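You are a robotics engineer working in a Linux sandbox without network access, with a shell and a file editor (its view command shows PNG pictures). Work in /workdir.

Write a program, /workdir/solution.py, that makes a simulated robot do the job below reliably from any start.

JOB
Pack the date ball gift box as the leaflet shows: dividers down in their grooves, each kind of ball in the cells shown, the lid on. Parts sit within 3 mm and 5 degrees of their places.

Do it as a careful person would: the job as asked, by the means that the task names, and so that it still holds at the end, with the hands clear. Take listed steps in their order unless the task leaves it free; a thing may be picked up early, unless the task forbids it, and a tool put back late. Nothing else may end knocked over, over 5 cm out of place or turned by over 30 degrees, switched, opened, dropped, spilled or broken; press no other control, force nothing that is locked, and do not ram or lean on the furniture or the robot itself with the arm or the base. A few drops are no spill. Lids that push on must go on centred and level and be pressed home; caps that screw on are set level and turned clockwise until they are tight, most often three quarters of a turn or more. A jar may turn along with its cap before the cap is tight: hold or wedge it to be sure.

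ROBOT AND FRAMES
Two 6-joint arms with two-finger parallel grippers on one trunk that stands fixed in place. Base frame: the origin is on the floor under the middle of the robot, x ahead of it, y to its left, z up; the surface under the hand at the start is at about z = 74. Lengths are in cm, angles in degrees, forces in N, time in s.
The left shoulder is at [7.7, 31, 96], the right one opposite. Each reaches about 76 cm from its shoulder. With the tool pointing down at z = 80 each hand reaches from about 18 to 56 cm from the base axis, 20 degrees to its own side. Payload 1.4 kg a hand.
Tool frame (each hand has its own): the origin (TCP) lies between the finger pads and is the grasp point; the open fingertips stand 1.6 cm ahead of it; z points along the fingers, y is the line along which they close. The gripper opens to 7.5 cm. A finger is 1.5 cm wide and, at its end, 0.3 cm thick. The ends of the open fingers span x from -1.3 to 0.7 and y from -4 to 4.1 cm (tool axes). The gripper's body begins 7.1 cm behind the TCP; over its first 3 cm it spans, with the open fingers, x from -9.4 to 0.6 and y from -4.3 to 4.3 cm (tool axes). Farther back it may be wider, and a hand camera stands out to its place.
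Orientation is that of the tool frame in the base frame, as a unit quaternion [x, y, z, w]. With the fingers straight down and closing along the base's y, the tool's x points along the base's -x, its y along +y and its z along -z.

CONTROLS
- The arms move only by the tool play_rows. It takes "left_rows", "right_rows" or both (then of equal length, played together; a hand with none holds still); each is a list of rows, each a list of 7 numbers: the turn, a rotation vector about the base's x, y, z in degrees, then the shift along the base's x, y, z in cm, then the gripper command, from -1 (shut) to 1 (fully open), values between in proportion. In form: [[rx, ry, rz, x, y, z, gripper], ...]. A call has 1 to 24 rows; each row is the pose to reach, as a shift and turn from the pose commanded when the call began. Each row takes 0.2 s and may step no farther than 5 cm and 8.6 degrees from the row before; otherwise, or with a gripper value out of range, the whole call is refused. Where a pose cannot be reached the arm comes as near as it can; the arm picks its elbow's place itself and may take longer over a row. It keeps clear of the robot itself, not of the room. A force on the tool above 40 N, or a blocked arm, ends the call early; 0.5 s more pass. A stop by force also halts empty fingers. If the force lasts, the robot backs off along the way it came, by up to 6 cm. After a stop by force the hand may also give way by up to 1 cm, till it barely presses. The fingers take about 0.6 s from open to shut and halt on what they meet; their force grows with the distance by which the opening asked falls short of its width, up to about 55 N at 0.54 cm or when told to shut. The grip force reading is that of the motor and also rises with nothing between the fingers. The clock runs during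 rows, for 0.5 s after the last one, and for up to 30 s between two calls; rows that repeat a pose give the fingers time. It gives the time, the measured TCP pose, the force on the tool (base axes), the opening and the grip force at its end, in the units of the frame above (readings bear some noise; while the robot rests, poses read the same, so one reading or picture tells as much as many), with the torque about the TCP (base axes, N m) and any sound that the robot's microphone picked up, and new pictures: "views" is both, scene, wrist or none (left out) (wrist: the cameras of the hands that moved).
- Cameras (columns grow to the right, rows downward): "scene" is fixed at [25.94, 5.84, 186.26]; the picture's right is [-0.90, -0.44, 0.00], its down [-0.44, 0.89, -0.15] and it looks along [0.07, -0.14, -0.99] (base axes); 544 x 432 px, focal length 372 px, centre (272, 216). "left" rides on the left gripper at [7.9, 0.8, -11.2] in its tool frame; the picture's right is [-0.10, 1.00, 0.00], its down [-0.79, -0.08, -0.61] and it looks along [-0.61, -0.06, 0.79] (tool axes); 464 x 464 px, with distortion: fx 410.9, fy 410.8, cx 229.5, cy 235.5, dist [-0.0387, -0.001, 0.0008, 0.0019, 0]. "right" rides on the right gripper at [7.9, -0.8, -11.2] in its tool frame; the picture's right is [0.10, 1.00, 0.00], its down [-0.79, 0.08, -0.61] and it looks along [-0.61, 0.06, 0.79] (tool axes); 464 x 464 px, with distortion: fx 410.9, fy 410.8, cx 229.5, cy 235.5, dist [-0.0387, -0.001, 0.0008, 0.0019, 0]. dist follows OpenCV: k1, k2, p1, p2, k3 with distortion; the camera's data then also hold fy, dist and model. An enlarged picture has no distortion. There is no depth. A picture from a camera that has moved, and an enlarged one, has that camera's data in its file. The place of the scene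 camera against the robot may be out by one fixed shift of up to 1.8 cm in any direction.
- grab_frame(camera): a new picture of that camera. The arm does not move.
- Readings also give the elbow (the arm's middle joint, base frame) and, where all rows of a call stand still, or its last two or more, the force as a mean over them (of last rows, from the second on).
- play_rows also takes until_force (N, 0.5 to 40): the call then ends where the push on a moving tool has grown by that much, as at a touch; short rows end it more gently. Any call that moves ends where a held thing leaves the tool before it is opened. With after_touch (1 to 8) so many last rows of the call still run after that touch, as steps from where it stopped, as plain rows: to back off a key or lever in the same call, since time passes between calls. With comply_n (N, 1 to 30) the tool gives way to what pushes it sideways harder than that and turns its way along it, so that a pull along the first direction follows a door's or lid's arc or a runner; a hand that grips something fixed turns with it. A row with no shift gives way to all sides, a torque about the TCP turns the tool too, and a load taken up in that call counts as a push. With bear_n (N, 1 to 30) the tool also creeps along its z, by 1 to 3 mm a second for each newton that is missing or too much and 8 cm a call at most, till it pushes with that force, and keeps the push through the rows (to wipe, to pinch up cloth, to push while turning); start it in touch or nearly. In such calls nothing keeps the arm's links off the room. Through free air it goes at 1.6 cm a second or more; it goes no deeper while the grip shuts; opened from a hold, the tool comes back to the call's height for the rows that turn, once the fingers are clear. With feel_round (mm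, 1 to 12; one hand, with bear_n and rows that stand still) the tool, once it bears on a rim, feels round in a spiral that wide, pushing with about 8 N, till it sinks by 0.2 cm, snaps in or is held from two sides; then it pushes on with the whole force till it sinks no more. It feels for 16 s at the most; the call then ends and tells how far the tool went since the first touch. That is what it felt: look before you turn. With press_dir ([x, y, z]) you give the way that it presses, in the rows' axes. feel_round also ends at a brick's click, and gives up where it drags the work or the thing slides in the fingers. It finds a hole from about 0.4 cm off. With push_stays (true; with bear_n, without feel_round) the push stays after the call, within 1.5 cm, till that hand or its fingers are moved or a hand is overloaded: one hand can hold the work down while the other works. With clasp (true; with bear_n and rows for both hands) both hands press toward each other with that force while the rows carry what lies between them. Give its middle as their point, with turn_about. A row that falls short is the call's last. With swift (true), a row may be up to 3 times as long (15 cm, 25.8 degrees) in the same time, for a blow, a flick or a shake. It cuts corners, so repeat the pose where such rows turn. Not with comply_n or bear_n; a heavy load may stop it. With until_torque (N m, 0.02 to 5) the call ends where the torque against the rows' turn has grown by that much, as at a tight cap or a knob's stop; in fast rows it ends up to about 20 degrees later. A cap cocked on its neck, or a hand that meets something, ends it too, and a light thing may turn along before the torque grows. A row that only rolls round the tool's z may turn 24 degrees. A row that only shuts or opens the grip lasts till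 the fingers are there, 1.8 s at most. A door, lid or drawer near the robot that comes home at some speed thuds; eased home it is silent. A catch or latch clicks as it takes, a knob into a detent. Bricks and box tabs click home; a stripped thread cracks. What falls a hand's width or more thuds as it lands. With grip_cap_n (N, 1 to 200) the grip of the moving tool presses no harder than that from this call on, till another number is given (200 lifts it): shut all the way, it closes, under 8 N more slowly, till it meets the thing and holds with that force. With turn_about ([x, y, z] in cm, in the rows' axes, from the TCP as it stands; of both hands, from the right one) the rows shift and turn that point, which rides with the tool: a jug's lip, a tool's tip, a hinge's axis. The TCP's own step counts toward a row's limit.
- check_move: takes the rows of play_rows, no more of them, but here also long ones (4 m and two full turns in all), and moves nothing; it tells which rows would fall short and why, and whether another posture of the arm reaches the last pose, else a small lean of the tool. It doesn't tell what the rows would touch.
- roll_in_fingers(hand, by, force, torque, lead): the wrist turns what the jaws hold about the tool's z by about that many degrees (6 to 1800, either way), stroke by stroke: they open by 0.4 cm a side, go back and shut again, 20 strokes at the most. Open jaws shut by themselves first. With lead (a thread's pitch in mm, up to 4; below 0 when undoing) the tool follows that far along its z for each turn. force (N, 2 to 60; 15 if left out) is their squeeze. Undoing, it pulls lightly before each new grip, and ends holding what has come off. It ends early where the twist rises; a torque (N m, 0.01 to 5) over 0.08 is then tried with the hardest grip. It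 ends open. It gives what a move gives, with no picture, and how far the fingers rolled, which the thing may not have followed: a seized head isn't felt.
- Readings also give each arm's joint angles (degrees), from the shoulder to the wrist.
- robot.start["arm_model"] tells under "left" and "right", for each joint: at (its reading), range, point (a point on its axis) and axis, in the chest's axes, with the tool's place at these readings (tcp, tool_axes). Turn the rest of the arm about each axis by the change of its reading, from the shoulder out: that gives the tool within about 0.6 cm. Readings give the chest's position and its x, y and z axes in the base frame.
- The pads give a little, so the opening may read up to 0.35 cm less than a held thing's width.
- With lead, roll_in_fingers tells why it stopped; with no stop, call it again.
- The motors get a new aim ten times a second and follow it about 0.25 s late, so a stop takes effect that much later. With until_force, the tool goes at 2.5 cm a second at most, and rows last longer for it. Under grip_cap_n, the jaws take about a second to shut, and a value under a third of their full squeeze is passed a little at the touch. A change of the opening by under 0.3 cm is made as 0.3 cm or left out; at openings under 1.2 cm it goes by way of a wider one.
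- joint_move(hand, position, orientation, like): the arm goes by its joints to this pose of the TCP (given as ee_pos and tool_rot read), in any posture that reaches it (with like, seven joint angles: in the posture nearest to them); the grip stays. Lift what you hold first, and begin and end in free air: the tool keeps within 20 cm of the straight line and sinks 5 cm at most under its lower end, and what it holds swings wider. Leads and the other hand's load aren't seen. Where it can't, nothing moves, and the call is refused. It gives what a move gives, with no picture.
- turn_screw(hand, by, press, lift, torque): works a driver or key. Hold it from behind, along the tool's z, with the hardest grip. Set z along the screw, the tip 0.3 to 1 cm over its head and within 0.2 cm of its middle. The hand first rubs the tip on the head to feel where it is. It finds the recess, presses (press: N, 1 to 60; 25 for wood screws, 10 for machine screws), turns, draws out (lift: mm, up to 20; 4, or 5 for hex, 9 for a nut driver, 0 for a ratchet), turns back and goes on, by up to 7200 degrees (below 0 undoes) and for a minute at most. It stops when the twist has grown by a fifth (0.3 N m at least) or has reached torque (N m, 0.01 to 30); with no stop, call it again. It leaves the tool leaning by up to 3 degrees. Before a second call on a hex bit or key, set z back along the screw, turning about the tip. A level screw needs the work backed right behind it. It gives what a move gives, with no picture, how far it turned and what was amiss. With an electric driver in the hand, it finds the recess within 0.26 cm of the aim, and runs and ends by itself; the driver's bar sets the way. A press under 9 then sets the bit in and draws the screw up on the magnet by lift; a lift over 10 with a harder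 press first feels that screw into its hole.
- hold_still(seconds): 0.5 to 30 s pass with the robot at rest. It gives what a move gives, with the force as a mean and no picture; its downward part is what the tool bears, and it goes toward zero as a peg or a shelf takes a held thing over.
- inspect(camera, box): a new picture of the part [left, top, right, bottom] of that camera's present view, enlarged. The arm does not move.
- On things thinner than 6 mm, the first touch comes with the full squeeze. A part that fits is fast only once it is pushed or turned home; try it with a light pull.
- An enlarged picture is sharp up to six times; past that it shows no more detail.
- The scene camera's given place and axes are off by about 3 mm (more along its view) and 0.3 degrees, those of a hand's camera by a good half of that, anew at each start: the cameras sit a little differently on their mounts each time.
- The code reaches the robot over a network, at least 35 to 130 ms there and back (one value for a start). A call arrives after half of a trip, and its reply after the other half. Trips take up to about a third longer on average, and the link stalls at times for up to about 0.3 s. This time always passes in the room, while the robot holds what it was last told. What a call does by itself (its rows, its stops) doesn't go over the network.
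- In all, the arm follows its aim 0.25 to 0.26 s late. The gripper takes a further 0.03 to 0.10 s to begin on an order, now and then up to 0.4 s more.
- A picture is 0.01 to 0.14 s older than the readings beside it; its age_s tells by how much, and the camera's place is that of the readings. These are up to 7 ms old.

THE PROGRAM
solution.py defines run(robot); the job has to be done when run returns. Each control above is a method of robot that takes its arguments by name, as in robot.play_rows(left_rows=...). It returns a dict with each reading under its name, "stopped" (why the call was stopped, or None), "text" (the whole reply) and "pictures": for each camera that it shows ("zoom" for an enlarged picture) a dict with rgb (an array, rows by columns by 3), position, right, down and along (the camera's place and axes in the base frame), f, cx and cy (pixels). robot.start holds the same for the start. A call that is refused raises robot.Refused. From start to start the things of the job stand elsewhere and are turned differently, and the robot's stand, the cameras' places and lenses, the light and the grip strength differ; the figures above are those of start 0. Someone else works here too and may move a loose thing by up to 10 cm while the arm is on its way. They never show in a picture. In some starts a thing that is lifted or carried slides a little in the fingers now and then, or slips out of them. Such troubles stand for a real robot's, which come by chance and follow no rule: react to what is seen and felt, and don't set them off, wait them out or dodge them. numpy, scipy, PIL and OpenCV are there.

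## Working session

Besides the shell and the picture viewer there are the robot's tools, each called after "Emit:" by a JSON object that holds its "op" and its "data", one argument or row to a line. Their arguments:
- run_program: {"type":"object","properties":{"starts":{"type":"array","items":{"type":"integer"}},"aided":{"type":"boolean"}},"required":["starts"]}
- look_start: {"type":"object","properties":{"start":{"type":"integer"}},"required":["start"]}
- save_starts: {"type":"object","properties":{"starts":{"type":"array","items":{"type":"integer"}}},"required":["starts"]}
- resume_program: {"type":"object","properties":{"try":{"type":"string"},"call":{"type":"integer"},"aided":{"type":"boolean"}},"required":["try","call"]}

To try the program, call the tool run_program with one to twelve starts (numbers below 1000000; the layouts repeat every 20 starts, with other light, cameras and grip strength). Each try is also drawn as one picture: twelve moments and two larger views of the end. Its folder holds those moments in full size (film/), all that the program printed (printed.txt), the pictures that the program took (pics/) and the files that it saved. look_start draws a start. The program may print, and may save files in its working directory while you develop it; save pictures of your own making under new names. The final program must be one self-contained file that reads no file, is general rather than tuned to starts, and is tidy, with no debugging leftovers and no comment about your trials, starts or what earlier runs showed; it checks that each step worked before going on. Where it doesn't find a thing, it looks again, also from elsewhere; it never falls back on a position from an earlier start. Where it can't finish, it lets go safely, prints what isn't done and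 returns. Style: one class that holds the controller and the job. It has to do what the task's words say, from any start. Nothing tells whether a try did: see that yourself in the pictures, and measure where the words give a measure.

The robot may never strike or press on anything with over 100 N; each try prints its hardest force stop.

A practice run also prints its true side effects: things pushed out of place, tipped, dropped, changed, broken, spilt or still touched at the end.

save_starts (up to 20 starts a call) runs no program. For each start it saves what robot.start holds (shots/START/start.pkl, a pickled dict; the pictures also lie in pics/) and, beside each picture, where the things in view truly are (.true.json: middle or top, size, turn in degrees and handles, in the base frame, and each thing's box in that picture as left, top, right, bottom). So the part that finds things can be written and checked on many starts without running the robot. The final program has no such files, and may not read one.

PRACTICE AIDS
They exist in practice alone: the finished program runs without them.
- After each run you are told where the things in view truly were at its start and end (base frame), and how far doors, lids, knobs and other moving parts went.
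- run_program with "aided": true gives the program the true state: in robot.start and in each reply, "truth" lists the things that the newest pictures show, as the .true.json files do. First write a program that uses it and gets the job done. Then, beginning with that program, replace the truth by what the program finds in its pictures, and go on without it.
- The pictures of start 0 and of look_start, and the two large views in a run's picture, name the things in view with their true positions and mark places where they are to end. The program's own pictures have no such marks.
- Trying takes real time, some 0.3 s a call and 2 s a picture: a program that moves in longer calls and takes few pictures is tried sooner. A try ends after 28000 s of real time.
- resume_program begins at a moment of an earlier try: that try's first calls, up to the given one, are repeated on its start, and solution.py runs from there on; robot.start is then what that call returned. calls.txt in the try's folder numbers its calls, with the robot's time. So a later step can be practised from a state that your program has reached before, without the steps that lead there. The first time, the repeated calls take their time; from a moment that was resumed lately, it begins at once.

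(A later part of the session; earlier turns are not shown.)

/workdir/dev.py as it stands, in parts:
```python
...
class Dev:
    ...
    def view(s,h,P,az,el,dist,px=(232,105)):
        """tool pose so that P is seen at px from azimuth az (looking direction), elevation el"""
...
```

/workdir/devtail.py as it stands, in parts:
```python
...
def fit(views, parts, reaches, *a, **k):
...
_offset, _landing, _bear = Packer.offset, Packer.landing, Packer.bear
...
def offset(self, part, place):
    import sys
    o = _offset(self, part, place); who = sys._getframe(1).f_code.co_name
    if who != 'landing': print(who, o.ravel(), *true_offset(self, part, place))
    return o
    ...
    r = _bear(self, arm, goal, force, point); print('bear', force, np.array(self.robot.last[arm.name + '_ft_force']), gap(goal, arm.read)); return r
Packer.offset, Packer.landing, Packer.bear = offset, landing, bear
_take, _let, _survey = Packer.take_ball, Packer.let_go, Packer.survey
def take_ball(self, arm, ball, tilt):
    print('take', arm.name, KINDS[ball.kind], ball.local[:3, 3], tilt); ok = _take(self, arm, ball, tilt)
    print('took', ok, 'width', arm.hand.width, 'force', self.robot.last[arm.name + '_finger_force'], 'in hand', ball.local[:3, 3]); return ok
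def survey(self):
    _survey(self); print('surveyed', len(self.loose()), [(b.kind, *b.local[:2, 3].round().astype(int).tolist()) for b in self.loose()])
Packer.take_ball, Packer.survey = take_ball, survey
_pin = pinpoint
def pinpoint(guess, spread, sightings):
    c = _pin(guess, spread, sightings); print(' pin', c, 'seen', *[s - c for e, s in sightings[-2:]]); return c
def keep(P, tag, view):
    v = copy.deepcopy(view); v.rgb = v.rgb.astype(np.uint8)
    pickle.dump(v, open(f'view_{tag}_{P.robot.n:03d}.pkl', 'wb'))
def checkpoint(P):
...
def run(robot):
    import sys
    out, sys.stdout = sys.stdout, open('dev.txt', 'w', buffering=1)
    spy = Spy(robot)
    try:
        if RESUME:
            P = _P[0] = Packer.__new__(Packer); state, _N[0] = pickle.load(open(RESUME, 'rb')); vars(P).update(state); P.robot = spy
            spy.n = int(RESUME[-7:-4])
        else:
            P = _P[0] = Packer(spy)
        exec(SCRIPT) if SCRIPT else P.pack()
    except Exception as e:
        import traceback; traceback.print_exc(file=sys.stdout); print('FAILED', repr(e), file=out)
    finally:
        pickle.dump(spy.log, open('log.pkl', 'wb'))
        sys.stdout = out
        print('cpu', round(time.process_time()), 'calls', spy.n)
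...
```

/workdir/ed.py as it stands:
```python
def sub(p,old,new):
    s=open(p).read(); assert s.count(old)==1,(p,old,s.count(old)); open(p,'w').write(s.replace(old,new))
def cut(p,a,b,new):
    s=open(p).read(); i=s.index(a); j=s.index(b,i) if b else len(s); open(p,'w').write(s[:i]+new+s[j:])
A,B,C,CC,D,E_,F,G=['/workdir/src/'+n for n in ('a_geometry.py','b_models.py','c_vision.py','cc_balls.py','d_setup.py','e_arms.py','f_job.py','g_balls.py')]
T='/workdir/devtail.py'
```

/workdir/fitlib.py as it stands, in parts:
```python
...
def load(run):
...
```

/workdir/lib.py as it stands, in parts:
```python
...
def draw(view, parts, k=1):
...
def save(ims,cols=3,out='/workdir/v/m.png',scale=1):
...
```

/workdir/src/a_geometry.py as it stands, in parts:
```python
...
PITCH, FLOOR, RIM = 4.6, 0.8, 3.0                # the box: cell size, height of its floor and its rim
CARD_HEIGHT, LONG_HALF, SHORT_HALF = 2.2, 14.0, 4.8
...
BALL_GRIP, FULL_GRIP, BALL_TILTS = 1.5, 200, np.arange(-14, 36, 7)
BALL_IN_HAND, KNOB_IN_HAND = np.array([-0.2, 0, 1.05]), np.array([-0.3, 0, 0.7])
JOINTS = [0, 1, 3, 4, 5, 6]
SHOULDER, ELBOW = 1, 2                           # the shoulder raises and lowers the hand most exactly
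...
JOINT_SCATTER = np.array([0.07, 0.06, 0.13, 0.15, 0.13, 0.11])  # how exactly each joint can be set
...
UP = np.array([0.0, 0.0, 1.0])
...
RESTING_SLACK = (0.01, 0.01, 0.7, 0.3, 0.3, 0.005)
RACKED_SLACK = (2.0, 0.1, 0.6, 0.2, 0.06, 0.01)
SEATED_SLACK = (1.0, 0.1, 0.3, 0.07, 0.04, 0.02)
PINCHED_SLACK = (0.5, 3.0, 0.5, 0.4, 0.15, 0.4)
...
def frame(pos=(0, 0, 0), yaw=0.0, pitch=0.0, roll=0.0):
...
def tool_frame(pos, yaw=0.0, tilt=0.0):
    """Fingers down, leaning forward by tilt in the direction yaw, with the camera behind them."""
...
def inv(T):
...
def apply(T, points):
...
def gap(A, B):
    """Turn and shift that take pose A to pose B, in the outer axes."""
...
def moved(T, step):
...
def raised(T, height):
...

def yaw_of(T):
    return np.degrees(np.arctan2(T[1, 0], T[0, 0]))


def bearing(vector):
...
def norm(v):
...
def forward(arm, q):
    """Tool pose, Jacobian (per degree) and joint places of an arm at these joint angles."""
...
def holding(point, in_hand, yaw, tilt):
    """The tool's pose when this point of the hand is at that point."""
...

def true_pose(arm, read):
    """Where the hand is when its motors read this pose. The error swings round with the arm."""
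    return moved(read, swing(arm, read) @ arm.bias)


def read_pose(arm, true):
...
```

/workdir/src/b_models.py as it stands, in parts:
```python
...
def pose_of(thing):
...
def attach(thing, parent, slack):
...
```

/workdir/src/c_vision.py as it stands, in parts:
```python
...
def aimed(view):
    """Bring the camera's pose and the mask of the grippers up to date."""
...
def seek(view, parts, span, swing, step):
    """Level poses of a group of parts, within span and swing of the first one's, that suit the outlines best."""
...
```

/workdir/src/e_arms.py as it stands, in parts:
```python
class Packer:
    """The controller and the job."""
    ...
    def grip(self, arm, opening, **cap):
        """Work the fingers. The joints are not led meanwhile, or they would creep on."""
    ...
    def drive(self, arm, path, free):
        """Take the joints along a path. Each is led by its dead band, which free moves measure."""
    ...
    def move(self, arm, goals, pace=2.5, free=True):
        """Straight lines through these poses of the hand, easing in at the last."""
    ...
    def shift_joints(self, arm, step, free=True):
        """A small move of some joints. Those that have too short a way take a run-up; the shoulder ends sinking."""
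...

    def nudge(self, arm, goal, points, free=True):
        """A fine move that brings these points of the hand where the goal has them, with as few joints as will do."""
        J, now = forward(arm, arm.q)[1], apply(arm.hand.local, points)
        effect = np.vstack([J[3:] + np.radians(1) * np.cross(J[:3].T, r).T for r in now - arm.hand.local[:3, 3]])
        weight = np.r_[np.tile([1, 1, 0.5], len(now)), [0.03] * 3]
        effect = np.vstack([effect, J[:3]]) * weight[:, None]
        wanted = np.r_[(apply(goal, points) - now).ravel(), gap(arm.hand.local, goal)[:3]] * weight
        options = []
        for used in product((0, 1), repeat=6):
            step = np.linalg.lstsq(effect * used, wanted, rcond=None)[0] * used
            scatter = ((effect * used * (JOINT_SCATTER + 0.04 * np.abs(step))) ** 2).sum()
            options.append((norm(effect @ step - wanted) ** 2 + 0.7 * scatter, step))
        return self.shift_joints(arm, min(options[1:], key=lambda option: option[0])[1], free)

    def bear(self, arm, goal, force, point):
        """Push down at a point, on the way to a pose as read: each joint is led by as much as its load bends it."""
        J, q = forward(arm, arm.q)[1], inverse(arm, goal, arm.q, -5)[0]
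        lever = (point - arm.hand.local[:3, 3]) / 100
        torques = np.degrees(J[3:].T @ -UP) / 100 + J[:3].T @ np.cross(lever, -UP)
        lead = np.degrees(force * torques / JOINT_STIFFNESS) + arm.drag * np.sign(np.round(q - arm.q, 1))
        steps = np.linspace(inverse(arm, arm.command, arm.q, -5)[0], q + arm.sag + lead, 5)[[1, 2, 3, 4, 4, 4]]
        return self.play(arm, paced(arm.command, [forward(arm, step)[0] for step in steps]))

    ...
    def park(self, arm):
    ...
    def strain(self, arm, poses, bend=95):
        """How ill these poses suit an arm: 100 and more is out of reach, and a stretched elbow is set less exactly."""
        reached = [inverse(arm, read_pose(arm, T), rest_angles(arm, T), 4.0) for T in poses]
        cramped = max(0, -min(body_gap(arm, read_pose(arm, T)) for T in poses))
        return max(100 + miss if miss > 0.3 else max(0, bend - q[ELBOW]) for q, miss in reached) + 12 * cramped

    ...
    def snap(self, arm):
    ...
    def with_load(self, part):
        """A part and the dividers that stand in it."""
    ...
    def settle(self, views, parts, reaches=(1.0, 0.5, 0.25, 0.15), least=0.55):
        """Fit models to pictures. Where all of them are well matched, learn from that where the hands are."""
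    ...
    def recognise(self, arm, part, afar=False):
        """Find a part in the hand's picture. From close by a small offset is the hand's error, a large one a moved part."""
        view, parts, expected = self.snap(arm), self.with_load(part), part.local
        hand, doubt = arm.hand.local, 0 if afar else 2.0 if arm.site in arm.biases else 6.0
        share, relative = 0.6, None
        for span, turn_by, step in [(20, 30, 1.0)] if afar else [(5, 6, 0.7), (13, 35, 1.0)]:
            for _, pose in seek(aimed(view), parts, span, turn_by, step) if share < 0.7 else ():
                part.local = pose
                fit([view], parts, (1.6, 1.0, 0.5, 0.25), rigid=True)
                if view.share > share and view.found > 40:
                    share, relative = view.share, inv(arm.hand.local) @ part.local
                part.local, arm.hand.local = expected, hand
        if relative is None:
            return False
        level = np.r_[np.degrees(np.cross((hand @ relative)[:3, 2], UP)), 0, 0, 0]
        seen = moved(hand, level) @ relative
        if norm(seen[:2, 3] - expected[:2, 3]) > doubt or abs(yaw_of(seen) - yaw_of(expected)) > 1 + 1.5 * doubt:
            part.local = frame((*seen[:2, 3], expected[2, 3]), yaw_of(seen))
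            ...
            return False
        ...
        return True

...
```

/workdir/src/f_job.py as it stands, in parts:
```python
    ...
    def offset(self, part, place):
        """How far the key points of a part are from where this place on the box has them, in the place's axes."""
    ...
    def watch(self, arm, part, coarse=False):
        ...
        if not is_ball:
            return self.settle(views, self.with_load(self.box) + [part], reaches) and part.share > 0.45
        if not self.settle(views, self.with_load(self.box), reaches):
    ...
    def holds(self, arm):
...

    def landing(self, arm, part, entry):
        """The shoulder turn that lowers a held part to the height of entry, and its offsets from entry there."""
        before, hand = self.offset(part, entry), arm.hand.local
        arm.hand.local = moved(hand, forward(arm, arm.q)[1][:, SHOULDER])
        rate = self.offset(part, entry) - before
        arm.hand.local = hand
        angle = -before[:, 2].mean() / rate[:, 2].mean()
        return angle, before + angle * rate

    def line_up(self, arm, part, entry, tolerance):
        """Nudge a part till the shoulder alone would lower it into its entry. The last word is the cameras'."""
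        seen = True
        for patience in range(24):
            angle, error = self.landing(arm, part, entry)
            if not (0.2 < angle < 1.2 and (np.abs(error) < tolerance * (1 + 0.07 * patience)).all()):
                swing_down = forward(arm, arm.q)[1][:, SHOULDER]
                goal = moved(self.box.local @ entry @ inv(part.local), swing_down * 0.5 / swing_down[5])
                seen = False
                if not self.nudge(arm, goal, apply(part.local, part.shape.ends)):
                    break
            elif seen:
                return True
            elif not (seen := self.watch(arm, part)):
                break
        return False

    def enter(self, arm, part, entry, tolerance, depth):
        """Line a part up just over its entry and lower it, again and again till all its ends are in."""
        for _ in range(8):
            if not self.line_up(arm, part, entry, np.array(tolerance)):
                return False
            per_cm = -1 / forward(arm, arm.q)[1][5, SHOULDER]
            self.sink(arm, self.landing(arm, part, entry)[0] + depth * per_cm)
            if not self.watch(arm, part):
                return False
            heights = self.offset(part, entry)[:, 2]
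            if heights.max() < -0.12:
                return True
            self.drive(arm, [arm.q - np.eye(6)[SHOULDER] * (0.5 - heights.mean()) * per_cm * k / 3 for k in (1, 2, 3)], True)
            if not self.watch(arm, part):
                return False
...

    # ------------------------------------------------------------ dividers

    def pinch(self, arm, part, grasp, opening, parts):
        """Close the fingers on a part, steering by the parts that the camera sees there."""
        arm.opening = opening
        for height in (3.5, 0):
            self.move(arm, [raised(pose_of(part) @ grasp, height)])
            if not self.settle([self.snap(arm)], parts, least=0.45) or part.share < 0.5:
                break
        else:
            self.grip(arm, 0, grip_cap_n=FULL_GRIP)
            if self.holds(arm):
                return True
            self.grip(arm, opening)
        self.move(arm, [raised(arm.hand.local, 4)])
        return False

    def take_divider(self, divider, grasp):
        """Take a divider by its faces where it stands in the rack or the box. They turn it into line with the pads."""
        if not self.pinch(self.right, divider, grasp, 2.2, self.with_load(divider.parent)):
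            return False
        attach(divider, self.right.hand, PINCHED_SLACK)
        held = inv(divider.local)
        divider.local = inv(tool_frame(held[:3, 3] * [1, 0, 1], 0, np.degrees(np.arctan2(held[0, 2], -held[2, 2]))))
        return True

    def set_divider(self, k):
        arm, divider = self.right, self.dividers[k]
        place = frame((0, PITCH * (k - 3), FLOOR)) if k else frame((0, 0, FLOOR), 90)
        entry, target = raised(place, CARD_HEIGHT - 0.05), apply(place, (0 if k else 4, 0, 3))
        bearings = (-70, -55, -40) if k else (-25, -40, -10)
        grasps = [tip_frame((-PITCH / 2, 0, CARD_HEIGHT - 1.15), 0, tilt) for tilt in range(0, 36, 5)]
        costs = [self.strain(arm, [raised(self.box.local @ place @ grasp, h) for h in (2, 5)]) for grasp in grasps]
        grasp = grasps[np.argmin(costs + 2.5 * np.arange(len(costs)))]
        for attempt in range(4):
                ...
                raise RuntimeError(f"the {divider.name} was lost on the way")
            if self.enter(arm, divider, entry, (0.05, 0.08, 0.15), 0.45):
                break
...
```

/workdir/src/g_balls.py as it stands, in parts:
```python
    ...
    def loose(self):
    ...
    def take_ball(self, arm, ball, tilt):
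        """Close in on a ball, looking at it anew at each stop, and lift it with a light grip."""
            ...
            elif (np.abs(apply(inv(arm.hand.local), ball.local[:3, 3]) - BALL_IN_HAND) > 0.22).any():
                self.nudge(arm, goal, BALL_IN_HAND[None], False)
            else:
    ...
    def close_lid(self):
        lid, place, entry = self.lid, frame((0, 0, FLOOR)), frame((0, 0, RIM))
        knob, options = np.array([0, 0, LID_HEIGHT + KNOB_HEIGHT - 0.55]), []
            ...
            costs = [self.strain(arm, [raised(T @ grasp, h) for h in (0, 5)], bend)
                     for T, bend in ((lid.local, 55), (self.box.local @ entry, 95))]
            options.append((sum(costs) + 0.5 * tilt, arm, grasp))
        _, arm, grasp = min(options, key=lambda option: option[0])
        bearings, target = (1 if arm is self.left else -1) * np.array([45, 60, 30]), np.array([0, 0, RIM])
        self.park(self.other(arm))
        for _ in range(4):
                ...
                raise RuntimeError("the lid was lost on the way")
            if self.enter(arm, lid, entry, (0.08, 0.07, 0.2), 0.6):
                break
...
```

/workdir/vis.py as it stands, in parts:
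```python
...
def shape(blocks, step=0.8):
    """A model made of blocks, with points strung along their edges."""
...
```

```bash
cd /workdir && cat > an33.py <<'E'
from lib import *
log=pickle.load(open('runs/026_start6/log.pkl','rb'))
for a,b in ((408,437),(437,466),(466,489),(489,515)):
  last=None
  for n in range(a,b):
    name,kw,r=log[n]
    if name!='play_rows' or 'left_rows' not in kw: continue
    p=np.array(r['left_ee_pos']); B=[t for t in r.get('truth') or [] if 'ball' in t['name'] and norm(t['centre']-p)<7]
    if B:
        t=min(B,key=lambda t:norm(t['centre']-p)); s=(t['centre'],t.get('size'),t.get('yaw'),t.get('tilt'))
        if r['left_grip_width']<4.5: print(n+1,r['left_grip_width'],p,*s,np.array(r['left_ft_force']))
  print()
print(t)
E
python3 an33.py
```

```text
416 3.23 [30.41 35.06 77.23] [30.6, 35.5, 76.0] [3.4, 3.3, 3.2] 111.0 0 [-0.1  0.2  0. ]
417 3.23 [30.53 35.1  81.44] [30.8, 35.5, 80.2] [3.4, 3.3, 3.2] 111.0 1 [-0.2 -0.3 -2.4]
418 3.23 [39.58 16.57 81.13] [39.9, 16.2, 79.9] [3.4, 3.3, 3.2] 77.0 0 [0.5 0.2 2.2]
422 3.23 [39.46 16.6  81.19] [39.8, 16.2, 79.9] [3.4, 3.3, 3.2] 77.0 1 [ 1.2 -0.2 -0.3]
423 3.23 [38.93 16.28 79.32] [39.2, 16.0, 78.0] [3.4, 3.3, 3.2] 77.0 2 [-2.2  1.8  0.1]
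424 3.23 [39.24 16.2  79.31] [39.5, 15.9, 78.0] [3.4, 3.3, 3.2] 77.0 2 [ 2.  -1.9 -2.1]
425 3.23 [38.66 16.26 79.45] [39.0, 15.9, 78.1] [3.4, 3.3, 3.2] 77.0 3 [-1.5  0.  -1.1]
426 3.23 [38.51 16.39 79.54] [38.8, 16.0, 78.1] [3.4, 3.3, 3.2] 77.0 3 [-1.  -0.1 -1.1]
427 3.23 [38.87 16.19 79.44] [39.1, 15.9, 78.1] [3.4, 3.3, 3.2] 77.0 2 [ 1.4 -0.5  0. ]
430 3.23 [38.8  16.27 79.23] [39.0, 15.9, 77.9] [3.4, 3.3, 3.2] 77.0 3 [-0.7  0.7  1.2]
431 3.23 [38.66 16.34 78.89] [38.9, 15.9, 77.5] [3.4, 3.3, 3.2] 77.0 3 [-0.5  0.4  0.7]
434 4.06 [38.66 16.33 78.91] [38.1, 16.7, 76.5] [3.4, 3.3, 3.2] 74.0 35 [ 0.3 -0.3  0.1]

448 3.23 [30.4  48.74 76.88] [30.2, 49.5, 75.6] [3.4, 3.3, 3.2] -95.0 0 [ 0.7  0.7 -0.3]
449 3.23 [30.45 48.78 80.78] [30.3, 49.5, 79.5] [3.4, 3.3, 3.2] -95.0 0 [ 0.6  0.  -1.6]
450 3.23 [37.9  11.87 81.43] [38.1, 11.4, 80.1] [3.4, 3.3, 3.2] -163.0 0 [0.3 0.6 1. ]
454 3.23 [37.94 11.91 81.45] [38.1, 11.4, 80.1] [3.4, 3.3, 3.2] -163.0 0 [ 1.1 -1.7  0.4]
455 3.23 [38.37 11.63 79.54] [38.6, 11.1, 78.3] [3.4, 3.3, 3.2] -163.0 0 [-0.1  0.2  1.1]
456 3.23 [38.46 11.59 79.61] [38.6, 11.1, 78.2] [3.4, 3.3, 3.2] -163.0 0 [ 5.2 -1.9 -3. ]
457 3.23 [38.06 11.73 79.31] [38.3, 11.2, 78.0] [3.4, 3.3, 3.2] -162.0 1 [-0.8  1.1  0.4]
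460 3.23 [37.83 11.83 78.82] [38.0, 11.4, 77.5] [3.4, 3.3, 3.2] -162.0 1 [-0.4  0.1  1.8]
463 4.03 [37.81 11.87 78.81] [38.7, 10.9, 76.5] [3.4, 3.3, 3.2] -159.0 27 [-0.4 -0.7 -0.1]

474 3.27 [43.13 41.12 77.15] [43.2, 41.3, 76.0] [3.4, 3.3, 3.2] 95.0 0 [ 0.7 -2.   0.3]
475 3.27 [43.01 41.12 81.  ] [43.0, 41.3, 79.9] [3.4, 3.3, 3.2] 95.0 0 [-0.9 -1.  -2.9]
476 3.27 [37.49  7.39 81.63] [37.6, 6.8, 80.4] [3.4, 3.3, 3.2] 44.0 0 [0.2 0.2 1.2]
480 3.27 [37.78  7.17 79.4 ] [37.9, 6.6, 78.2] [3.4, 3.3, 3.2] 44.0 0 [-1.4  0.3  1.2]
483 3.27 [37.55  7.3  78.88] [37.6, 6.8, 77.7] [3.4, 3.3, 3.2] 44.0 1 [ 0.4 -0.6  1.3]
486 4.06 [37.51  7.35 78.87] [37.1, 7.4, 76.5] [3.4, 3.3, 3.2] 44.0 27 [ 2.9 -1.1 -0.2]

497 3.3 [33.65 41.5  76.87] [34.2, 42.3, 76.0] [3.4, 3.3, 3.2] -69.0 1 [ 0.3 -0.4  0. ]
498 3.3 [33.64 41.47 80.96] [34.2, 42.3, 80.1] [3.4, 3.3, 3.2] -69.0 1 [-0.4  0.4 -2.9]
499 3.3 [36.08 -1.23 81.44] [36.6, -2.4, 80.4] [3.4, 3.3, 3.2] -138.0 0 [-0.1  0.6  1.3]
503 3.3 [36.15 -1.18 81.45] [36.6, -2.4, 80.4] [3.4, 3.3, 3.2] -138.0 0 [ 0.7 -0.8 -1.4]
504 3.3 [36.31 -1.35 79.31] [36.7, -2.6, 78.3] [3.4, 3.3, 3.2] -138.0 1 [-1.2  2.2  0.1]
505 3.3 [36.34 -1.3  79.34] [36.8, -2.5, 78.3] [3.4, 3.3, 3.2] -138.0 1 [-0.9  1.1  0. ]
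506 3.3 [36.25 -1.41 79.39] [36.7, -2.6, 78.3] [3.4, 3.3, 3.2] -139.0 1 [-1.3  0.6 -0.2]
509 3.3 [36.19 -1.36 79.  ] [36.6, -2.5, 78.0] [3.4, 3.3, 3.2] -139.0 1 [-0.7  0.7  0.9]
512 4.09 [36.11 -1.31 79.05] [36.6, -2.5, 76.4] [3.4, 3.3, 3.2] -139.0 0 [-3.3  1.2  0.7]

{'name': 'sesame ball', 'centre': [36.6, -2.5, 76.4], 'size': [3.4, 3.3, 3.2], 'yaw': -139.0, 'tilt': 0, 'foot_top_z': [74.8, 78.0]}
```

```bash
cd /workdir && cat build.py && cat > exp_drop.txt <<'E'
import json
rng=np.random.default_rng(1); arm=P.left; ball=P.loose()[0]
def tb(): return min([t for t in P.robot.truth if 'ball' in t['name']],key=lambda t:norm(t['centre']-arm.hand.local[:3,3]))
P.park(P.right)
out=[]
for tilt in (0,21):
    ball.parent=None
    if tilt: ball.local=frame(np.array(tb()['centre'])+shift)
    assert P.take_ball(arm,ball,tilt)
    shift=pose_of(ball)[:3,3]-tb()['centre']; print('shift',shift)
    home=np.array([38,36,tb()['centre'][2]-4.0]) if not tilt else home
    heading=bearing(home-arm.base)
    P.move(arm,[holding(home+shift+4*UP,ball.local[:3,3],heading,tilt)]); P.move(arm,[holding(home+shift+0.5*UP,ball.local[:3,3],heading,tilt)])
    P.grip(arm,4.6); P.move(arm,[raised(arm.hand.local,3)])
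    for trial in range(70):
        ih=np.array([rng.uniform(-0.5,0.2),0,rng.uniform(0.6,1.7)]); h=rng.uniform(0.2,1.8); op=rng.choice([0.4,0.8,1.6])
        c0=np.array(tb()['centre']); arm.opening=4.8
        g=holding(c0+shift,ih,heading,tilt)
        P.move(arm,[raised(g,3),g]); P.grip(arm,0,grip_cap_n=BALL_GRIP)
        w,f=arm.hand.width,P.robot.last['left_finger_force']
        real=apply(inv(arm.hand.local),tb()['centre']+shift)
        if w<2.8: print('nogrip',ih); P.grip(arm,4.8); P.move(arm,[raised(arm.hand.local,3)]); continue
        d=np.r_[(home-c0)[:2],0]
        P.move(arm,[frame(d+2.5*UP)@arm.hand.local,frame(d+h*UP)@arm.hand.local])
        a=tb(); P.grip(arm,w+op); b=tb()
        P.move(arm,[raised(arm.hand.local,3)]); c=tb()
        out.append(dict(tilt=tilt,ih=real.tolist(),op=float(op),w=w,f=f,a=a,b=b,c=c,heading=heading))
        json.dump(out,open('drops.json','w'))
E
python3 build.py quiet resume=/workdir/runs/026_start6/state542.pkl script="$(cat exp_drop.txt)"; tail -3 runs/026_start6/calls.txt
```

```text
"""python3 build.py [final] [resume=path] [script=code]"""
import sys,glob
src=''.join(open(f).read() for f in sorted(glob.glob('/workdir/src/*.py')))
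o=dict(a.split('=',1) if '=' in a else (a,True) for a in sys.argv[1:])
if 'final' not in o:
    src+=f"\nRESUME={o.get('resume')!r}\nSCRIPT={o.get('script')!r}\nCHECKS=['set_divider','place_ball','close_lid','relay']\n"+open('/workdir/devtail.py').read()
    if 'quiet' in o: src+="\nVERBOSE=False\n"
open('/workdir/solution.py','w').write(src)
compile(src,'solution.py','exec'); print(len(src.split('\n')),'lines')
1471 lines
662 950.3 s play_rows
663 950.4 s grab_frame
664 950.5 s inspect
```

Emit:
{"op": "resume_program", "data": {
  "try": "026_start6",
  "call": 542,
  "aided": true
}}

```text
start 6: the program ran to its end; ended at 804 s after 16 calls; force stops 0; side effects: gift date0 is still touched; picture: runs/027_start6/film.png
truly, at the start (base frame, cm): wooden gift box middle [40.5, 5.2, 75.5], turned -96.0 degrees; long divider middle [40.5, -17.0, 76.3], turned 1.0 degrees; short divider middle [40.6, -20.1, 76.3], turned 1.0 degrees; short divider middle [40.6, -23.2, 76.3], turned 1.0 degrees; short divider middle [40.7, -26.3, 76.3], turned 1.0 degrees; short divider middle [40.8, -29.4, 76.3], turned 1.0 degrees; short divider middle [40.8, -32.5, 76.3], turned 1.0 degrees; coconut ball middle [43.2, 41.3, 76.0], turned 96.0 degrees; plain date ball middle [52.0, 48.8, 75.6], turned -106.0 degrees; sesame ball middle [34.3, 42.1, 76.0], turned -69.0 degrees; coconut ball middle [43.4, 35.6, 76.0], turned -127.0 degrees; plain date ball middle [51.1, 36.0, 76.0], turned 83.0 degrees; sesame ball middle [30.6, 35.4, 76.0], turned 110.0 degrees; pistachio ball middle [37.6, 33.7, 76.0], turned 79.0 degrees; coconut ball middle [43.3, 29.4, 76.0], turned -8.0 degrees; plain date ball middle [49.5, 42.9, 76.0], turned -91.0 degrees
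truly, at the end (base frame, cm): wooden gift box middle [39.6, 4.2, 75.5], turned -97.0 degrees; long divider middle [39.7, 4.2, 75.9], turned 83.0 degrees; short divider middle [38.5, -4.9, 75.9], turned -7.0 degrees; short divider middle [39.1, -0.4, 75.9], turned -7.0 degrees; short divider middle [39.7, 4.3, 75.9], turned -7.0 degrees; short divider middle [40.2, 8.8, 75.9], turned -7.0 degrees; short divider middle [40.8, 13.4, 75.9], turned -7.0 degrees; coconut ball middle [37.1, 7.4, 76.5], turned 44.0 degrees; plain date ball middle [52.5, 49.0, 79.5], turned -106.0 degrees; sesame ball middle [36.6, -2.5, 76.4], turned -139.0 degrees; pistachio ball middle [38.7, 10.9, 76.5], turned -159.0 degrees; coconut ball middle [41.1, -3.0, 76.4], turned -178.0 degrees; pistachio ball middle [41.2, 2.3, 76.5], turned 34.0 degrees; plain date ball middle [40.5, -7.4, 76.4], turned -153.0 degrees; sesame ball middle [42.2, 6.2, 76.4], turned 105.0 degrees; pistachio ball middle [36.0, -7.0, 76.4], turned -178.0 degrees
FAILED NameError("name 'P' is not defined")
cpu 2 calls 558
```

```bash
cd /workdir && sed -i 's/exec(SCRIPT) if SCRIPT else P.pack()/exec(SCRIPT, {**globals(), "P": P}) if SCRIPT else P.pack()/' devtail.py && python3 build.py quiet resume=/workdir/runs/026_start6/state542.pkl script="$(cat exp_drop.txt)"
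```

```text
1471 lines
```

Emit:
{"op": "resume_program", "data": {
  "try": "026_start6",
  "call": 542,
  "aided": true
}}

```text
start 6: the program ran to its end; ended at 2220 s after 732 calls; force stops 0; side effects: none; picture: runs/028_start6/film.png
truly, at the start (base frame, cm): wooden gift box middle [40.5, 5.2, 75.5], turned -96.0 degrees; long divider middle [40.5, -17.0, 76.3], turned 1.0 degrees; short divider middle [40.6, -20.1, 76.3], turned 1.0 degrees; short divider middle [40.6, -23.2, 76.3], turned 1.0 degrees; short divider middle [40.7, -26.3, 76.3], turned 1.0 degrees; short divider middle [40.8, -29.4, 76.3], turned 1.0 degrees; short divider middle [40.8, -32.5, 76.3], turned 1.0 degrees; coconut ball middle [43.2, 41.3, 76.0], turned 96.0 degrees; plain date ball middle [52.0, 48.8, 75.6], turned -106.0 degrees; sesame ball middle [34.3, 42.1, 76.0], turned -69.0 degrees; coconut ball middle [43.4, 35.6, 76.0], turned -127.0 degrees; plain date ball middle [51.1, 36.0, 76.0], turned 83.0 degrees; sesame ball middle [30.6, 35.4, 76.0], turned 110.0 degrees; pistachio ball middle [37.6, 33.7, 76.0], turned 79.0 degrees; coconut ball middle [43.3, 29.4, 76.0], turned -8.0 degrees; plain date ball middle [49.5, 42.9, 76.0], turned -91.0 degrees
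truly, at the end (base frame, cm): wooden gift box middle [39.6, 4.2, 75.5], turned -97.0 degrees; long divider middle [39.7, 4.2, 75.9], turned 83.0 degrees; short divider middle [38.5, -4.9, 75.9], turned -7.0 degrees; short divider middle [39.1, -0.4, 75.9], turned -7.0 degrees; short divider middle [39.7, 4.3, 75.9], turned -7.0 degrees; short divider middle [40.2, 8.8, 75.9], turned -7.0 degrees; short divider middle [40.8, 13.4, 75.9], turned -7.0 degrees; coconut ball middle [37.1, 7.4, 76.5], turned 44.0 degrees; plain date ball middle [37.9, 36.0, 75.9], turned 80.0 degrees; sesame ball middle [36.6, -2.5, 76.4], turned -139.0 degrees; pistachio ball middle [38.7, 10.9, 76.5], turned -159.0 degrees; coconut ball middle [41.1, -3.0, 76.4], turned -178.0 degrees; pistachio ball middle [41.2, 2.3, 76.5], turned 34.0 degrees; plain date ball middle [40.5, -7.4, 76.4], turned -153.0 degrees; sesame ball middle [42.2, 6.2, 76.4], turned 105.0 degrees; pistachio ball middle [36.0, -7.0, 76.4], turned -178.0 degrees
cpu 6 calls 1274
```

```bash
cd /workdir && cat > an34.py <<'E'
from lib import *
D=json.load(open(sys.argv[1]+'/drops.json'))
R=[]
for d in D:
    dd=frame(yaw=-d['heading'])[:3,:3]@np.subtract(d['b']['centre'],d['a']['centre'])
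    R.append([d['tilt'],d['ih'][0],d['ih'][2],d['op'],d['w'],d['f'],-dd[2],dd[0],dd[1],d['a']['tilt'],d['b']['tilt'],norm(dd[:2])>0.45])
R=np.array(R); print(len(R),'roll rate',R[:,-1].mean())
for name,c,bins in (('tilt',0,[-1,5,30]),('x',1,[-2,-.4,-.2,0,.2,2]),('z',2,[0,.8,1.1,1.4,3]),('op',3,[0,.5,1,2]),('f',5,[0,2,4,9]),('h',6,[-1,.3,.6,.9,1.2,1.5,3])):
    print(name,[(a,int(((R[:,c]>a)&(R[:,c]<=b)).sum()),int(R[(R[:,c]>a)&(R[:,c]<=b),-1].sum())) for a,b in zip(bins,bins[1:])])
print('tilt ihx ihz op w f h dx dy tilt0 tilt1');print(R[R[:,-1]>0][:30,:-1]); print(sorted(set(R[:,10].astype(int).tolist())))
E
python3 an34.py runs/028_start6
```

```text
140 roll rate 0.08571428571428572
tilt [(-1, 70, 7), (5, 70, 5)]
x [(-2, 24, 1), (-0.4, 48, 4), (-0.2, 27, 4), (0, 28, 0), (0.2, 13, 3)]
z [(0, 21, 1), (0.8, 37, 3), (1.1, 44, 4), (1.4, 38, 4)]
op [(0, 43, 3), (0.5, 49, 2), (1, 48, 7)]
f [(0, 26, 4), (2, 37, 2), (4, 75, 6)]
h [(-1, 17, 1), (0.3, 26, 2), (0.6, 28, 1), (0.9, 16, 1), (1.2, 32, 5), (1.5, 21, 2)]
tilt ihx ihz op w f h dx dy tilt0 tilt1
[[  0.    -0.05   1.34   1.6    3.07   2.8    1.5   -3.02  -0.35   0.   101.  ]
 [  0.    -0.05   1.01   1.6    2.97   5.8    0.8   -0.23  -0.67 116.   120.  ]
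 [  0.     0.29   1.45   0.8    3.04   1.6    1.     0.71  -0.54 102.    77.  ]
 [  0.    -0.32   1.65   0.8    3.1    0.9   -0.1    0.01  -0.51 101.   103.  ]
 [  0.    -0.24   1.65   1.6    3.04   5.6    1.3   -0.25   0.86 109.   108.  ]
 [  0.    -0.13   1.15   0.4    3.07   4.4    1.7    1.68   0.81 110.    45.  ]
 [  0.     0.2    1.46   1.6    2.97   6.     1.6   -0.25  -1.89  44.    80.  ]
 [ 21.     0.29   1.29   1.6    3.07   2.6    1.3   -0.81  -1.07  86.   126.  ]
 [ 21.    -0.26   0.5    0.4    3.2    1.4    0.4    0.69  -0.13 126.   108.  ]
 [ 21.    -0.17   0.96   1.6    3.14   1.5    1.3    0.13   0.69 100.    86.  ]
 [ 21.    -0.41   0.84   1.6    3.     5.2    0.5   -0.69   0.13  86.   108.  ]
 [ 21.    -0.32   1.27   0.4    3.     5.6    1.4   -0.57   0.21 109.   122.  ]]
[0, 2, 45, 77, 78, 80, 85, 86, 99, 100, 101, 103, 108, 109, 110, 119, 120, 122, 126, 138, 139, 141]
```

```bash
cd /workdir && cp -r src src_bak_026 && cat > e1.py <<'E'
from ed import *
cut(E_,'    def nudge(','    def bear(','''    def nudge(self, arm, goal, points, levelling=0.5, free=True):
        """A fine move that brings these points of the hand where the goal has them, with as few joints as will do.

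        What the shoulder alone could make good counts little. The points' differences in height count by levelling.
        """
        J, now = forward(arm, arm.q)[1], apply(arm.hand.local, points)
        effects = [J[3:] + np.radians(1) * np.cross(J[:3].T, r).T for r in now - arm.hand.local[:3, 3]]
        table = np.dstack([effects, apply(goal, points) - now])
        height = table[:, 2].mean(0)
        table = (table - table[..., SHOULDER, None] * height / height[SHOULDER]) * [[1], [1], [levelling]]
        table = np.vstack([*table, 0.4 * height, 0.03 * np.c_[J[:3], gap(arm.hand.local, goal)[:3]]])
        options = []
        for used in product((0, 1), repeat=6):
            effect = table[:, :6] * used
            step = np.linalg.lstsq(effect, table[:, 6], rcond=None)[0] * used
            scatter = ((effect * (JOINT_SCATTER + 0.04 * np.abs(step))) ** 2).sum()
            options.append((norm(effect @ step - table[:, 6]) ** 2 + 0.7 * scatter, step))
        return self.shift_joints(arm, min(options[1:], key=lambda option: option[0])[1], free)

''')
sub(E_,'for q, miss in reached) + 12 * cramped','for q, miss in reached) + cramped * (10 + 15 * cramped)')
cut(F,'    def landing(','    # ------------------------------------------------------------ dividers','''    def landing(self, arm, part, entry):
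        """The shoulder turn that lowers a held part to the height of entry, and its offsets from entry there."""
        before, hand = self.offset(part, entry), arm.hand.local
        arm.hand.local = moved(hand, forward(arm, arm.q)[1][:, SHOULDER])
        rate = self.offset(part, entry) - before
        arm.hand.local = hand
        angle = -before[:, 2].mean() / rate[:, 2].mean()
        return angle, before + angle * rate

    def line_up(self, arm, part, entry, tolerance):
        """Nudge a part till the shoulder alone would lower it into its entry. The last word is the cameras'."""
        seen = True
        for patience in range(24):
            error = np.abs(self.landing(arm, part, entry)[1]).max(0) / tolerance / (1 + 0.07 * patience)
            if not (0.4 < self.offset(part, entry)[:, 2].mean() < 1.2 and error.max() < 1):
                swing_down = forward(arm, arm.q)[1][:, SHOULDER]
                goal = moved(self.box.local @ entry @ inv(part.local), swing_down * 0.75 / swing_down[5])
                seen = False
                if not self.nudge(arm, goal, apply(part.local, part.shape.ends), 0.5 if error[2] < 1 else 2):
                    break
            elif seen:
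                return True
            elif not (seen := self.watch(arm, part)):
                break
        return False

    def enter(self, arm, part, entry, tolerance):
        """Line a part up just over its entry and lower it, again and again till all its ends are past the rim."""
        for _ in range(8):
            if not self.line_up(arm, part, entry, tolerance):
                return False
            per_cm = -1 / forward(arm, arm.q)[1][5, SHOULDER]
            for _ in range(3):
                self.sink(arm, (self.over_rim(part).max() + 0.4) * per_cm)
                if not self.watch(arm, part):
                    return False
                if self.over_rim(part).max() < -0.15:
                    return True
                if abs(self.over_rim(part).max() - 0.03) < 0.12:
                    break
            rise = np.eye(6)[SHOULDER] * (0.75 - self.offset(part, entry)[:, 2].mean()) * per_cm
            self.drive(arm, [arm.q - rise * k / 3 for k in (1, 2, 3)], True)
            if not self.watch(arm, part):
                return False
        return False

    def over_rim(self, part):
        return apply(pose_of(part), part.shape.ends)[:, 2] - self.box.local[2, 3] - RIM

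    def press(self, arm, part, place):
        """Level a part and push it straight down, harder only where it sticks, till it is home. Then take the push off."""
        start = read_pose(arm, levelled(pose_of(part)) @ inv(part.local))
        force, way = 2, self.offset(part, place)[:, 2].mean()
        while force < 35:
            sunk = start[2, 3] - arm.read[2, 3]
            if not self.bear(arm, raised(start, -sunk - 0.4), force, pose_of(part)[:3, 3]):
                break
            if start[2, 3] - arm.read[2, 3] < sunk + 0.2:
                force += 3
            if start[2, 3] - arm.read[2, 3] > way - 0.3:
                if not self.watch(arm, part) or self.offset(part, place)[:, 2].max() < 0.12:
                    break
        self.bear(arm, arm.read, 0, pose_of(part)[:3, 3])

''')
sub(F,'reaches) and part.share > 0.45','reaches, 0.45) and part.share > 0.45')
cut(F,'    def pinch(','    def set_divider(','''    def pinch(self, arm, part, grasp, opening, parts):
        """Close the fingers on a part, steering by the parts that the camera sees there."""
        arm.opening = opening
        for step, height in enumerate((3.5, 0, 0, 0)):
            goal = raised(levelled(pose_of(part), 0.4) @ grasp, height)
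            if step < 2:
                arrived = self.move(arm, [goal])
            elif (np.abs(apply(inv(goal), arm.hand.local[:3, 3])) > (0.4, 0.12, 0.25)).any():
                arrived = self.nudge(arm, goal, np.zeros((1, 3)), free=False)
            else:
                break
            if not (arrived and self.settle([self.snap(arm)], parts, least=0.45) and part.share > 0.5):
                self.move(arm, [raised(arm.hand.local, 4)])
                return False
        self.grip(arm, 0, grip_cap_n=FULL_GRIP)
        if not self.holds(arm):
            self.grip(arm, opening)
            self.move(arm, [raised(arm.hand.local, 4)])
            return False
        return True

    def take_divider(self, divider, grasp):
        """Take a divider by its faces where it stands in the rack or the box. They turn it into line with the pads."""
        if not self.pinch(self.right, divider, grasp, 2.4, self.with_load(divider.parent)):
            return False
        divider.local = divider.local @ frame(roll=-np.degrees(np.arcsin(pose_of(divider)[2, 1])))
        attach(divider, self.right.hand, PINCHED_SLACK)
        held = inv(divider.local)
        divider.local = inv(tool_frame(held[:3, 3] * [1, 0, 1], 0, np.degrees(np.arctan2(held[0, 2], -held[2, 2]))))
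        return True

''')
sub(F,'''        entry, target = raised(place, CARD_HEIGHT - 0.05), apply(place, (0 if k else 4, 0, 3))
''','''        pitch = -np.degrees(HEAD_START / np.ptp(divider.shape.ends))
        entry = raised(place, CARD_HEIGHT) @ frame(yaw=-pitch * slant(arm, self.box.local @ place)[1], pitch=pitch)
        target = apply(place, (0 if k else 4, 0, 3))
''')
sub(F,'(0.05, 0.08, 0.15), 0.45)','(0.08, 0.07, 0.15))')
sub(A,'''def yaw_of(T):''','''def levelled(T, pivot=0.0):
    """The same pose turned upright about a point at this height in it."""
    return raised(frame(apply(T, pivot * UP), yaw_of(T)), -pivot)


def yaw_of(T):''')
sub(A,'''def true_pose(arm, read):''','''def slant(arm, T):
    """How far a thing at this pose moves along its own x and y for each cm that the shoulder raises it."""
    r = (T[:3, 3] - arm.base) @ T[:3, :3]
    return r[:2] * -r[2] / norm(r[:2]) ** 2


def true_pose(arm, read):''')
sub(A,'JOINTS = [','HEAD_START = 0.45                                # by so much the end that the slant would carry astray goes in first\nJOINTS = [')
sub(A,'RACKED_SLACK = (2.0,','RACKED_SLACK = (10.0,')
# lid
sub(G,"lid, place, entry = self.lid, frame((0, 0, FLOOR)), frame((0, 0, RIM))","lid, place = self.lid, frame((0, 0, FLOOR))")
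sub(G,"(self.box.local @ entry, 95))]","(raised(self.box.local, RIM), 95))]")
sub(G,'''        bearings, target = (1 if arm is self.left else -1) * np.array([45, 60, 30]), np.array([0, 0, RIM])
''','''        side, (pitch, roll) = 1 if arm is self.left else -1, np.degrees(HEAD_START / np.ptp(lid.shape.ends[:, :2], axis=0))
        entry = frame((0, 0, RIM + HEAD_START / 2), 0, pitch, side * roll)
        bearings, target = side * np.array([45, 60, 30]), np.array([0, 0, RIM])
''')
sub(G,'(0.08, 0.07, 0.2), 0.6)','(0.1, 0.1, 0.2))')
sub(G,"BALL_IN_HAND[None], False)","BALL_IN_HAND[None], free=False)")
sub(T,"    if who != 'landing': print(who","    if who not in ('landing', 'line_up', 'enter'): print(who")
sub(T,"Packer.offset, Packer.landing, Packer.bear = offset, landing, bear","""Packer.offset, Packer.landing, Packer.bear = offset, landing, bear
_sink = Packer.sink
def sink(self, arm, angle):
    _sink(self, arm, angle); self.sunk = True
_watch = Packer.watch
def watch(self, arm, part, coarse=False):
    r = _watch(self, arm, part, coarse)
    if self.__dict__.pop('sunk', 0) and part.kind is None:
        loc = inv(self.box.local) @ pose_of(part); k = [d is part for d in self.dividers]
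        pl = frame((0, 0, RIM)) if part is self.lid else frame((0, 0, RIM), 90) if k[0] else frame((0, PITCH * (k.index(True) - 3), RIM))
        print('enter', _offset(self, part, pl).ravel(), r)
    if not r: print('watch failed')
    return r
Packer.sink, Packer.watch = sink, watch""")
E
python3 e1.py && cat > an35.py <<'E'
from lib import *
ims=[]
for n in (111,112,113,115,117,129):
  for slack in (10,):
    views,parts,reaches,a,k=pickle.load(open(f'runs/026_start9/fit{n:03d}.pkl','rb'))
    v=views[0]; v.rgb=v.rgb.astype(np.float32)
    for p in parts[1:]: p.slack=(slack,)+p.slack[1:]
    fit([v],parts,(1.6,1.0,0.5),rigid=True); s0=v.share
    fit([v],parts,(1.0,0.5,0.25))
    print(n,slack,round(s0,2),round(v.share,2),[round(p.share,2) for p in parts],[round(np.degrees(p.local[2,1])) for p in parts[1:]],(inv(v.eye.local)@parts[0].local)[:3,3])
    if n in (111,117): ims.append(draw(v,parts,2)[:500,150:800])
save(ims,2)
E
python3 an35.py
```

```text
111 10 0.59 0.9 [np.float64(0.99), np.float64(1.0), np.float64(1.0), np.float64(0.96), np.float64(0.5)] [-13, -16, -1, -7] [-5.06  8.   23.52]
112 10 0.55 0.99 [np.float64(0.99), np.float64(1.0), np.float64(1.0), np.float64(0.96), np.float64(1.0)] [-12, -16, 0, -14] [-5.06  8.01 23.56]
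113 10 0.59 0.9 [np.float64(0.99), np.float64(1.0), np.float64(1.0), np.float64(0.96), np.float64(0.5)] [-13, -16, -1, -7] [-5.06  8.   23.52]
115 10 0.58 0.9 [np.float64(0.99), np.float64(1.0), np.float64(1.0), np.float64(0.96), np.float64(0.5)] [-13, -16, -1, -7] [-5.06  8.   23.52]
117 10 0.62 0.84 [np.float64(0.91), np.float64(0.95), np.float64(0.95), np.float64(0.92), np.float64(0.42)] [-13, -16, -1, -3] [-7.53  8.89 31.9 ]
129 10 0.6 0.99 [np.float64(0.99), np.float64(0.98), np.float64(1.0), np.float64(1.0), np.float64(1.0)] [-12, -16, -1, -13] [-2.03  8.26 31.18]
```

View /workdir/v/m.png

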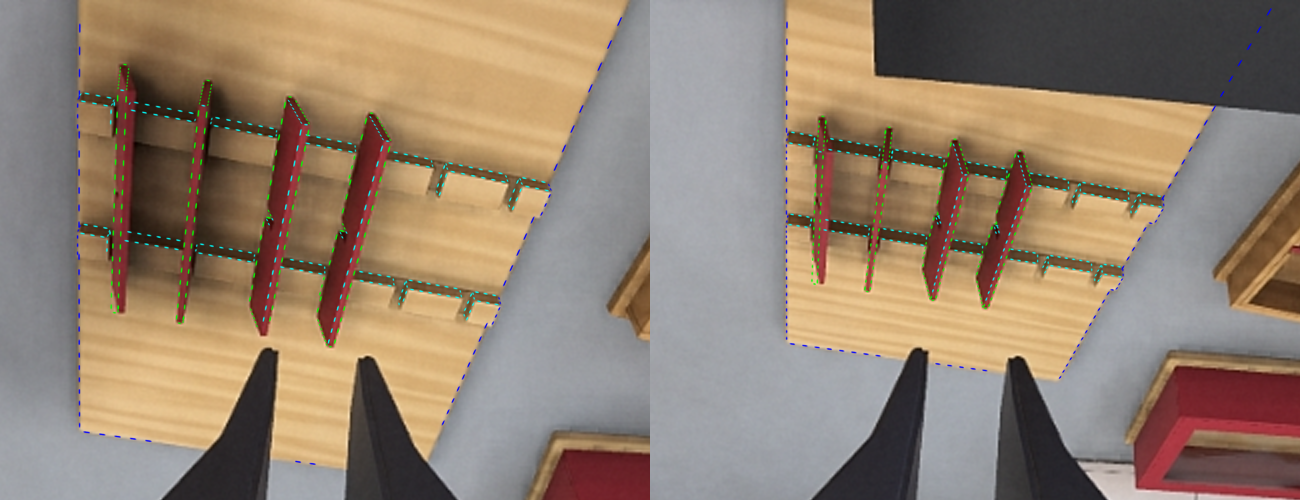

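```bash
cd /workdir && cat > an35.py <<'E'
from lib import *
for sched in ((1.0,1.0,0.5,0.25),(1.0,0.7,0.5,0.35,0.25),(1.3,1.0,0.7,0.5,0.25)):
  o=[]
  for n in (111,112,113,115,117,118,120,126,129):
    views,parts,reaches,a,k=pickle.load(open(f'runs/026_start9/fit{n:03d}.pkl','rb'))
    v=views[0]; v.rgb=v.rgb.astype(np.float32)
    for p in parts[1:]: p.slack=(10,)+p.slack[1:]
    fit([v],parts,(1.6,1.0,0.5),rigid=True); s0=v.share
    fit([v],parts,sched)
    o.append((round(float(v.share),2),round(np.degrees(parts[-1].local[2,1]))))
  print(sched,o)
E
python3 an35.py
```

```text
(1.0, 1.0, 0.5, 0.25) [(0.99, -15), (0.99, -14), (0.99, -15), (0.99, -15), (0.93, -15), (0.93, -15), (0.92, -15), (0.84, -15), (0.99, -13)]
(1.0, 0.7, 0.5, 0.35, 0.25) [(0.99, -15), (0.99, -14), (0.99, -15), (0.99, -15), (0.93, -15), (0.93, -15), (0.94, -15), (0.85, -15), (0.99, -13)]
(1.3, 1.0, 0.7, 0.5, 0.25) [(0.99, -15), (0.99, -14), (0.99, -15), (0.99, -15), (0.92, -15), (0.92, -15), (0.93, -15), (0.84, -15), (0.99, -13)]
```

```bash
cd /workdir && cat > e2.py <<'E'
from ed import *
cut(E_,'        view, parts, expected = self.snap(arm)','        if relative is None:','''        view, parts, expected = self.snap(arm), self.with_load(part), part.local
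        hand, doubt = arm.hand.local, 0 if afar else 2.0 if arm.site in arm.biases else 6.0
        share, relative, load = 0.6, None, [p.local for p in parts[1:]]
        for span, turn_by, step in [(20, 30, 1.0)] if afar else [(5, 6, 0.7), (13, 35, 1.0)]:
            for _, pose in seek(aimed(view), parts, span, turn_by, step) if share < 0.7 else ():
                part.local = pose
                fit([view], parts, (1.6, 1.0, 0.5), rigid=True)
                fit([view], parts, (1.0, 1.0, 0.5, 0.25))
                if view.share > share and view.found > 40:
                    share, relative, load = view.share, inv(arm.hand.local) @ part.local, [p.local for p in parts[1:]]
                for thing, local in zip([arm.hand] + parts, [hand, expected] + load):
                    thing.local = local
''')
E
python3 e2.py && python3 build.py script="P.prepare()
for k in range(6): P.set_divider(k)
P.close_lid()"
```

```text
1519 lines
```

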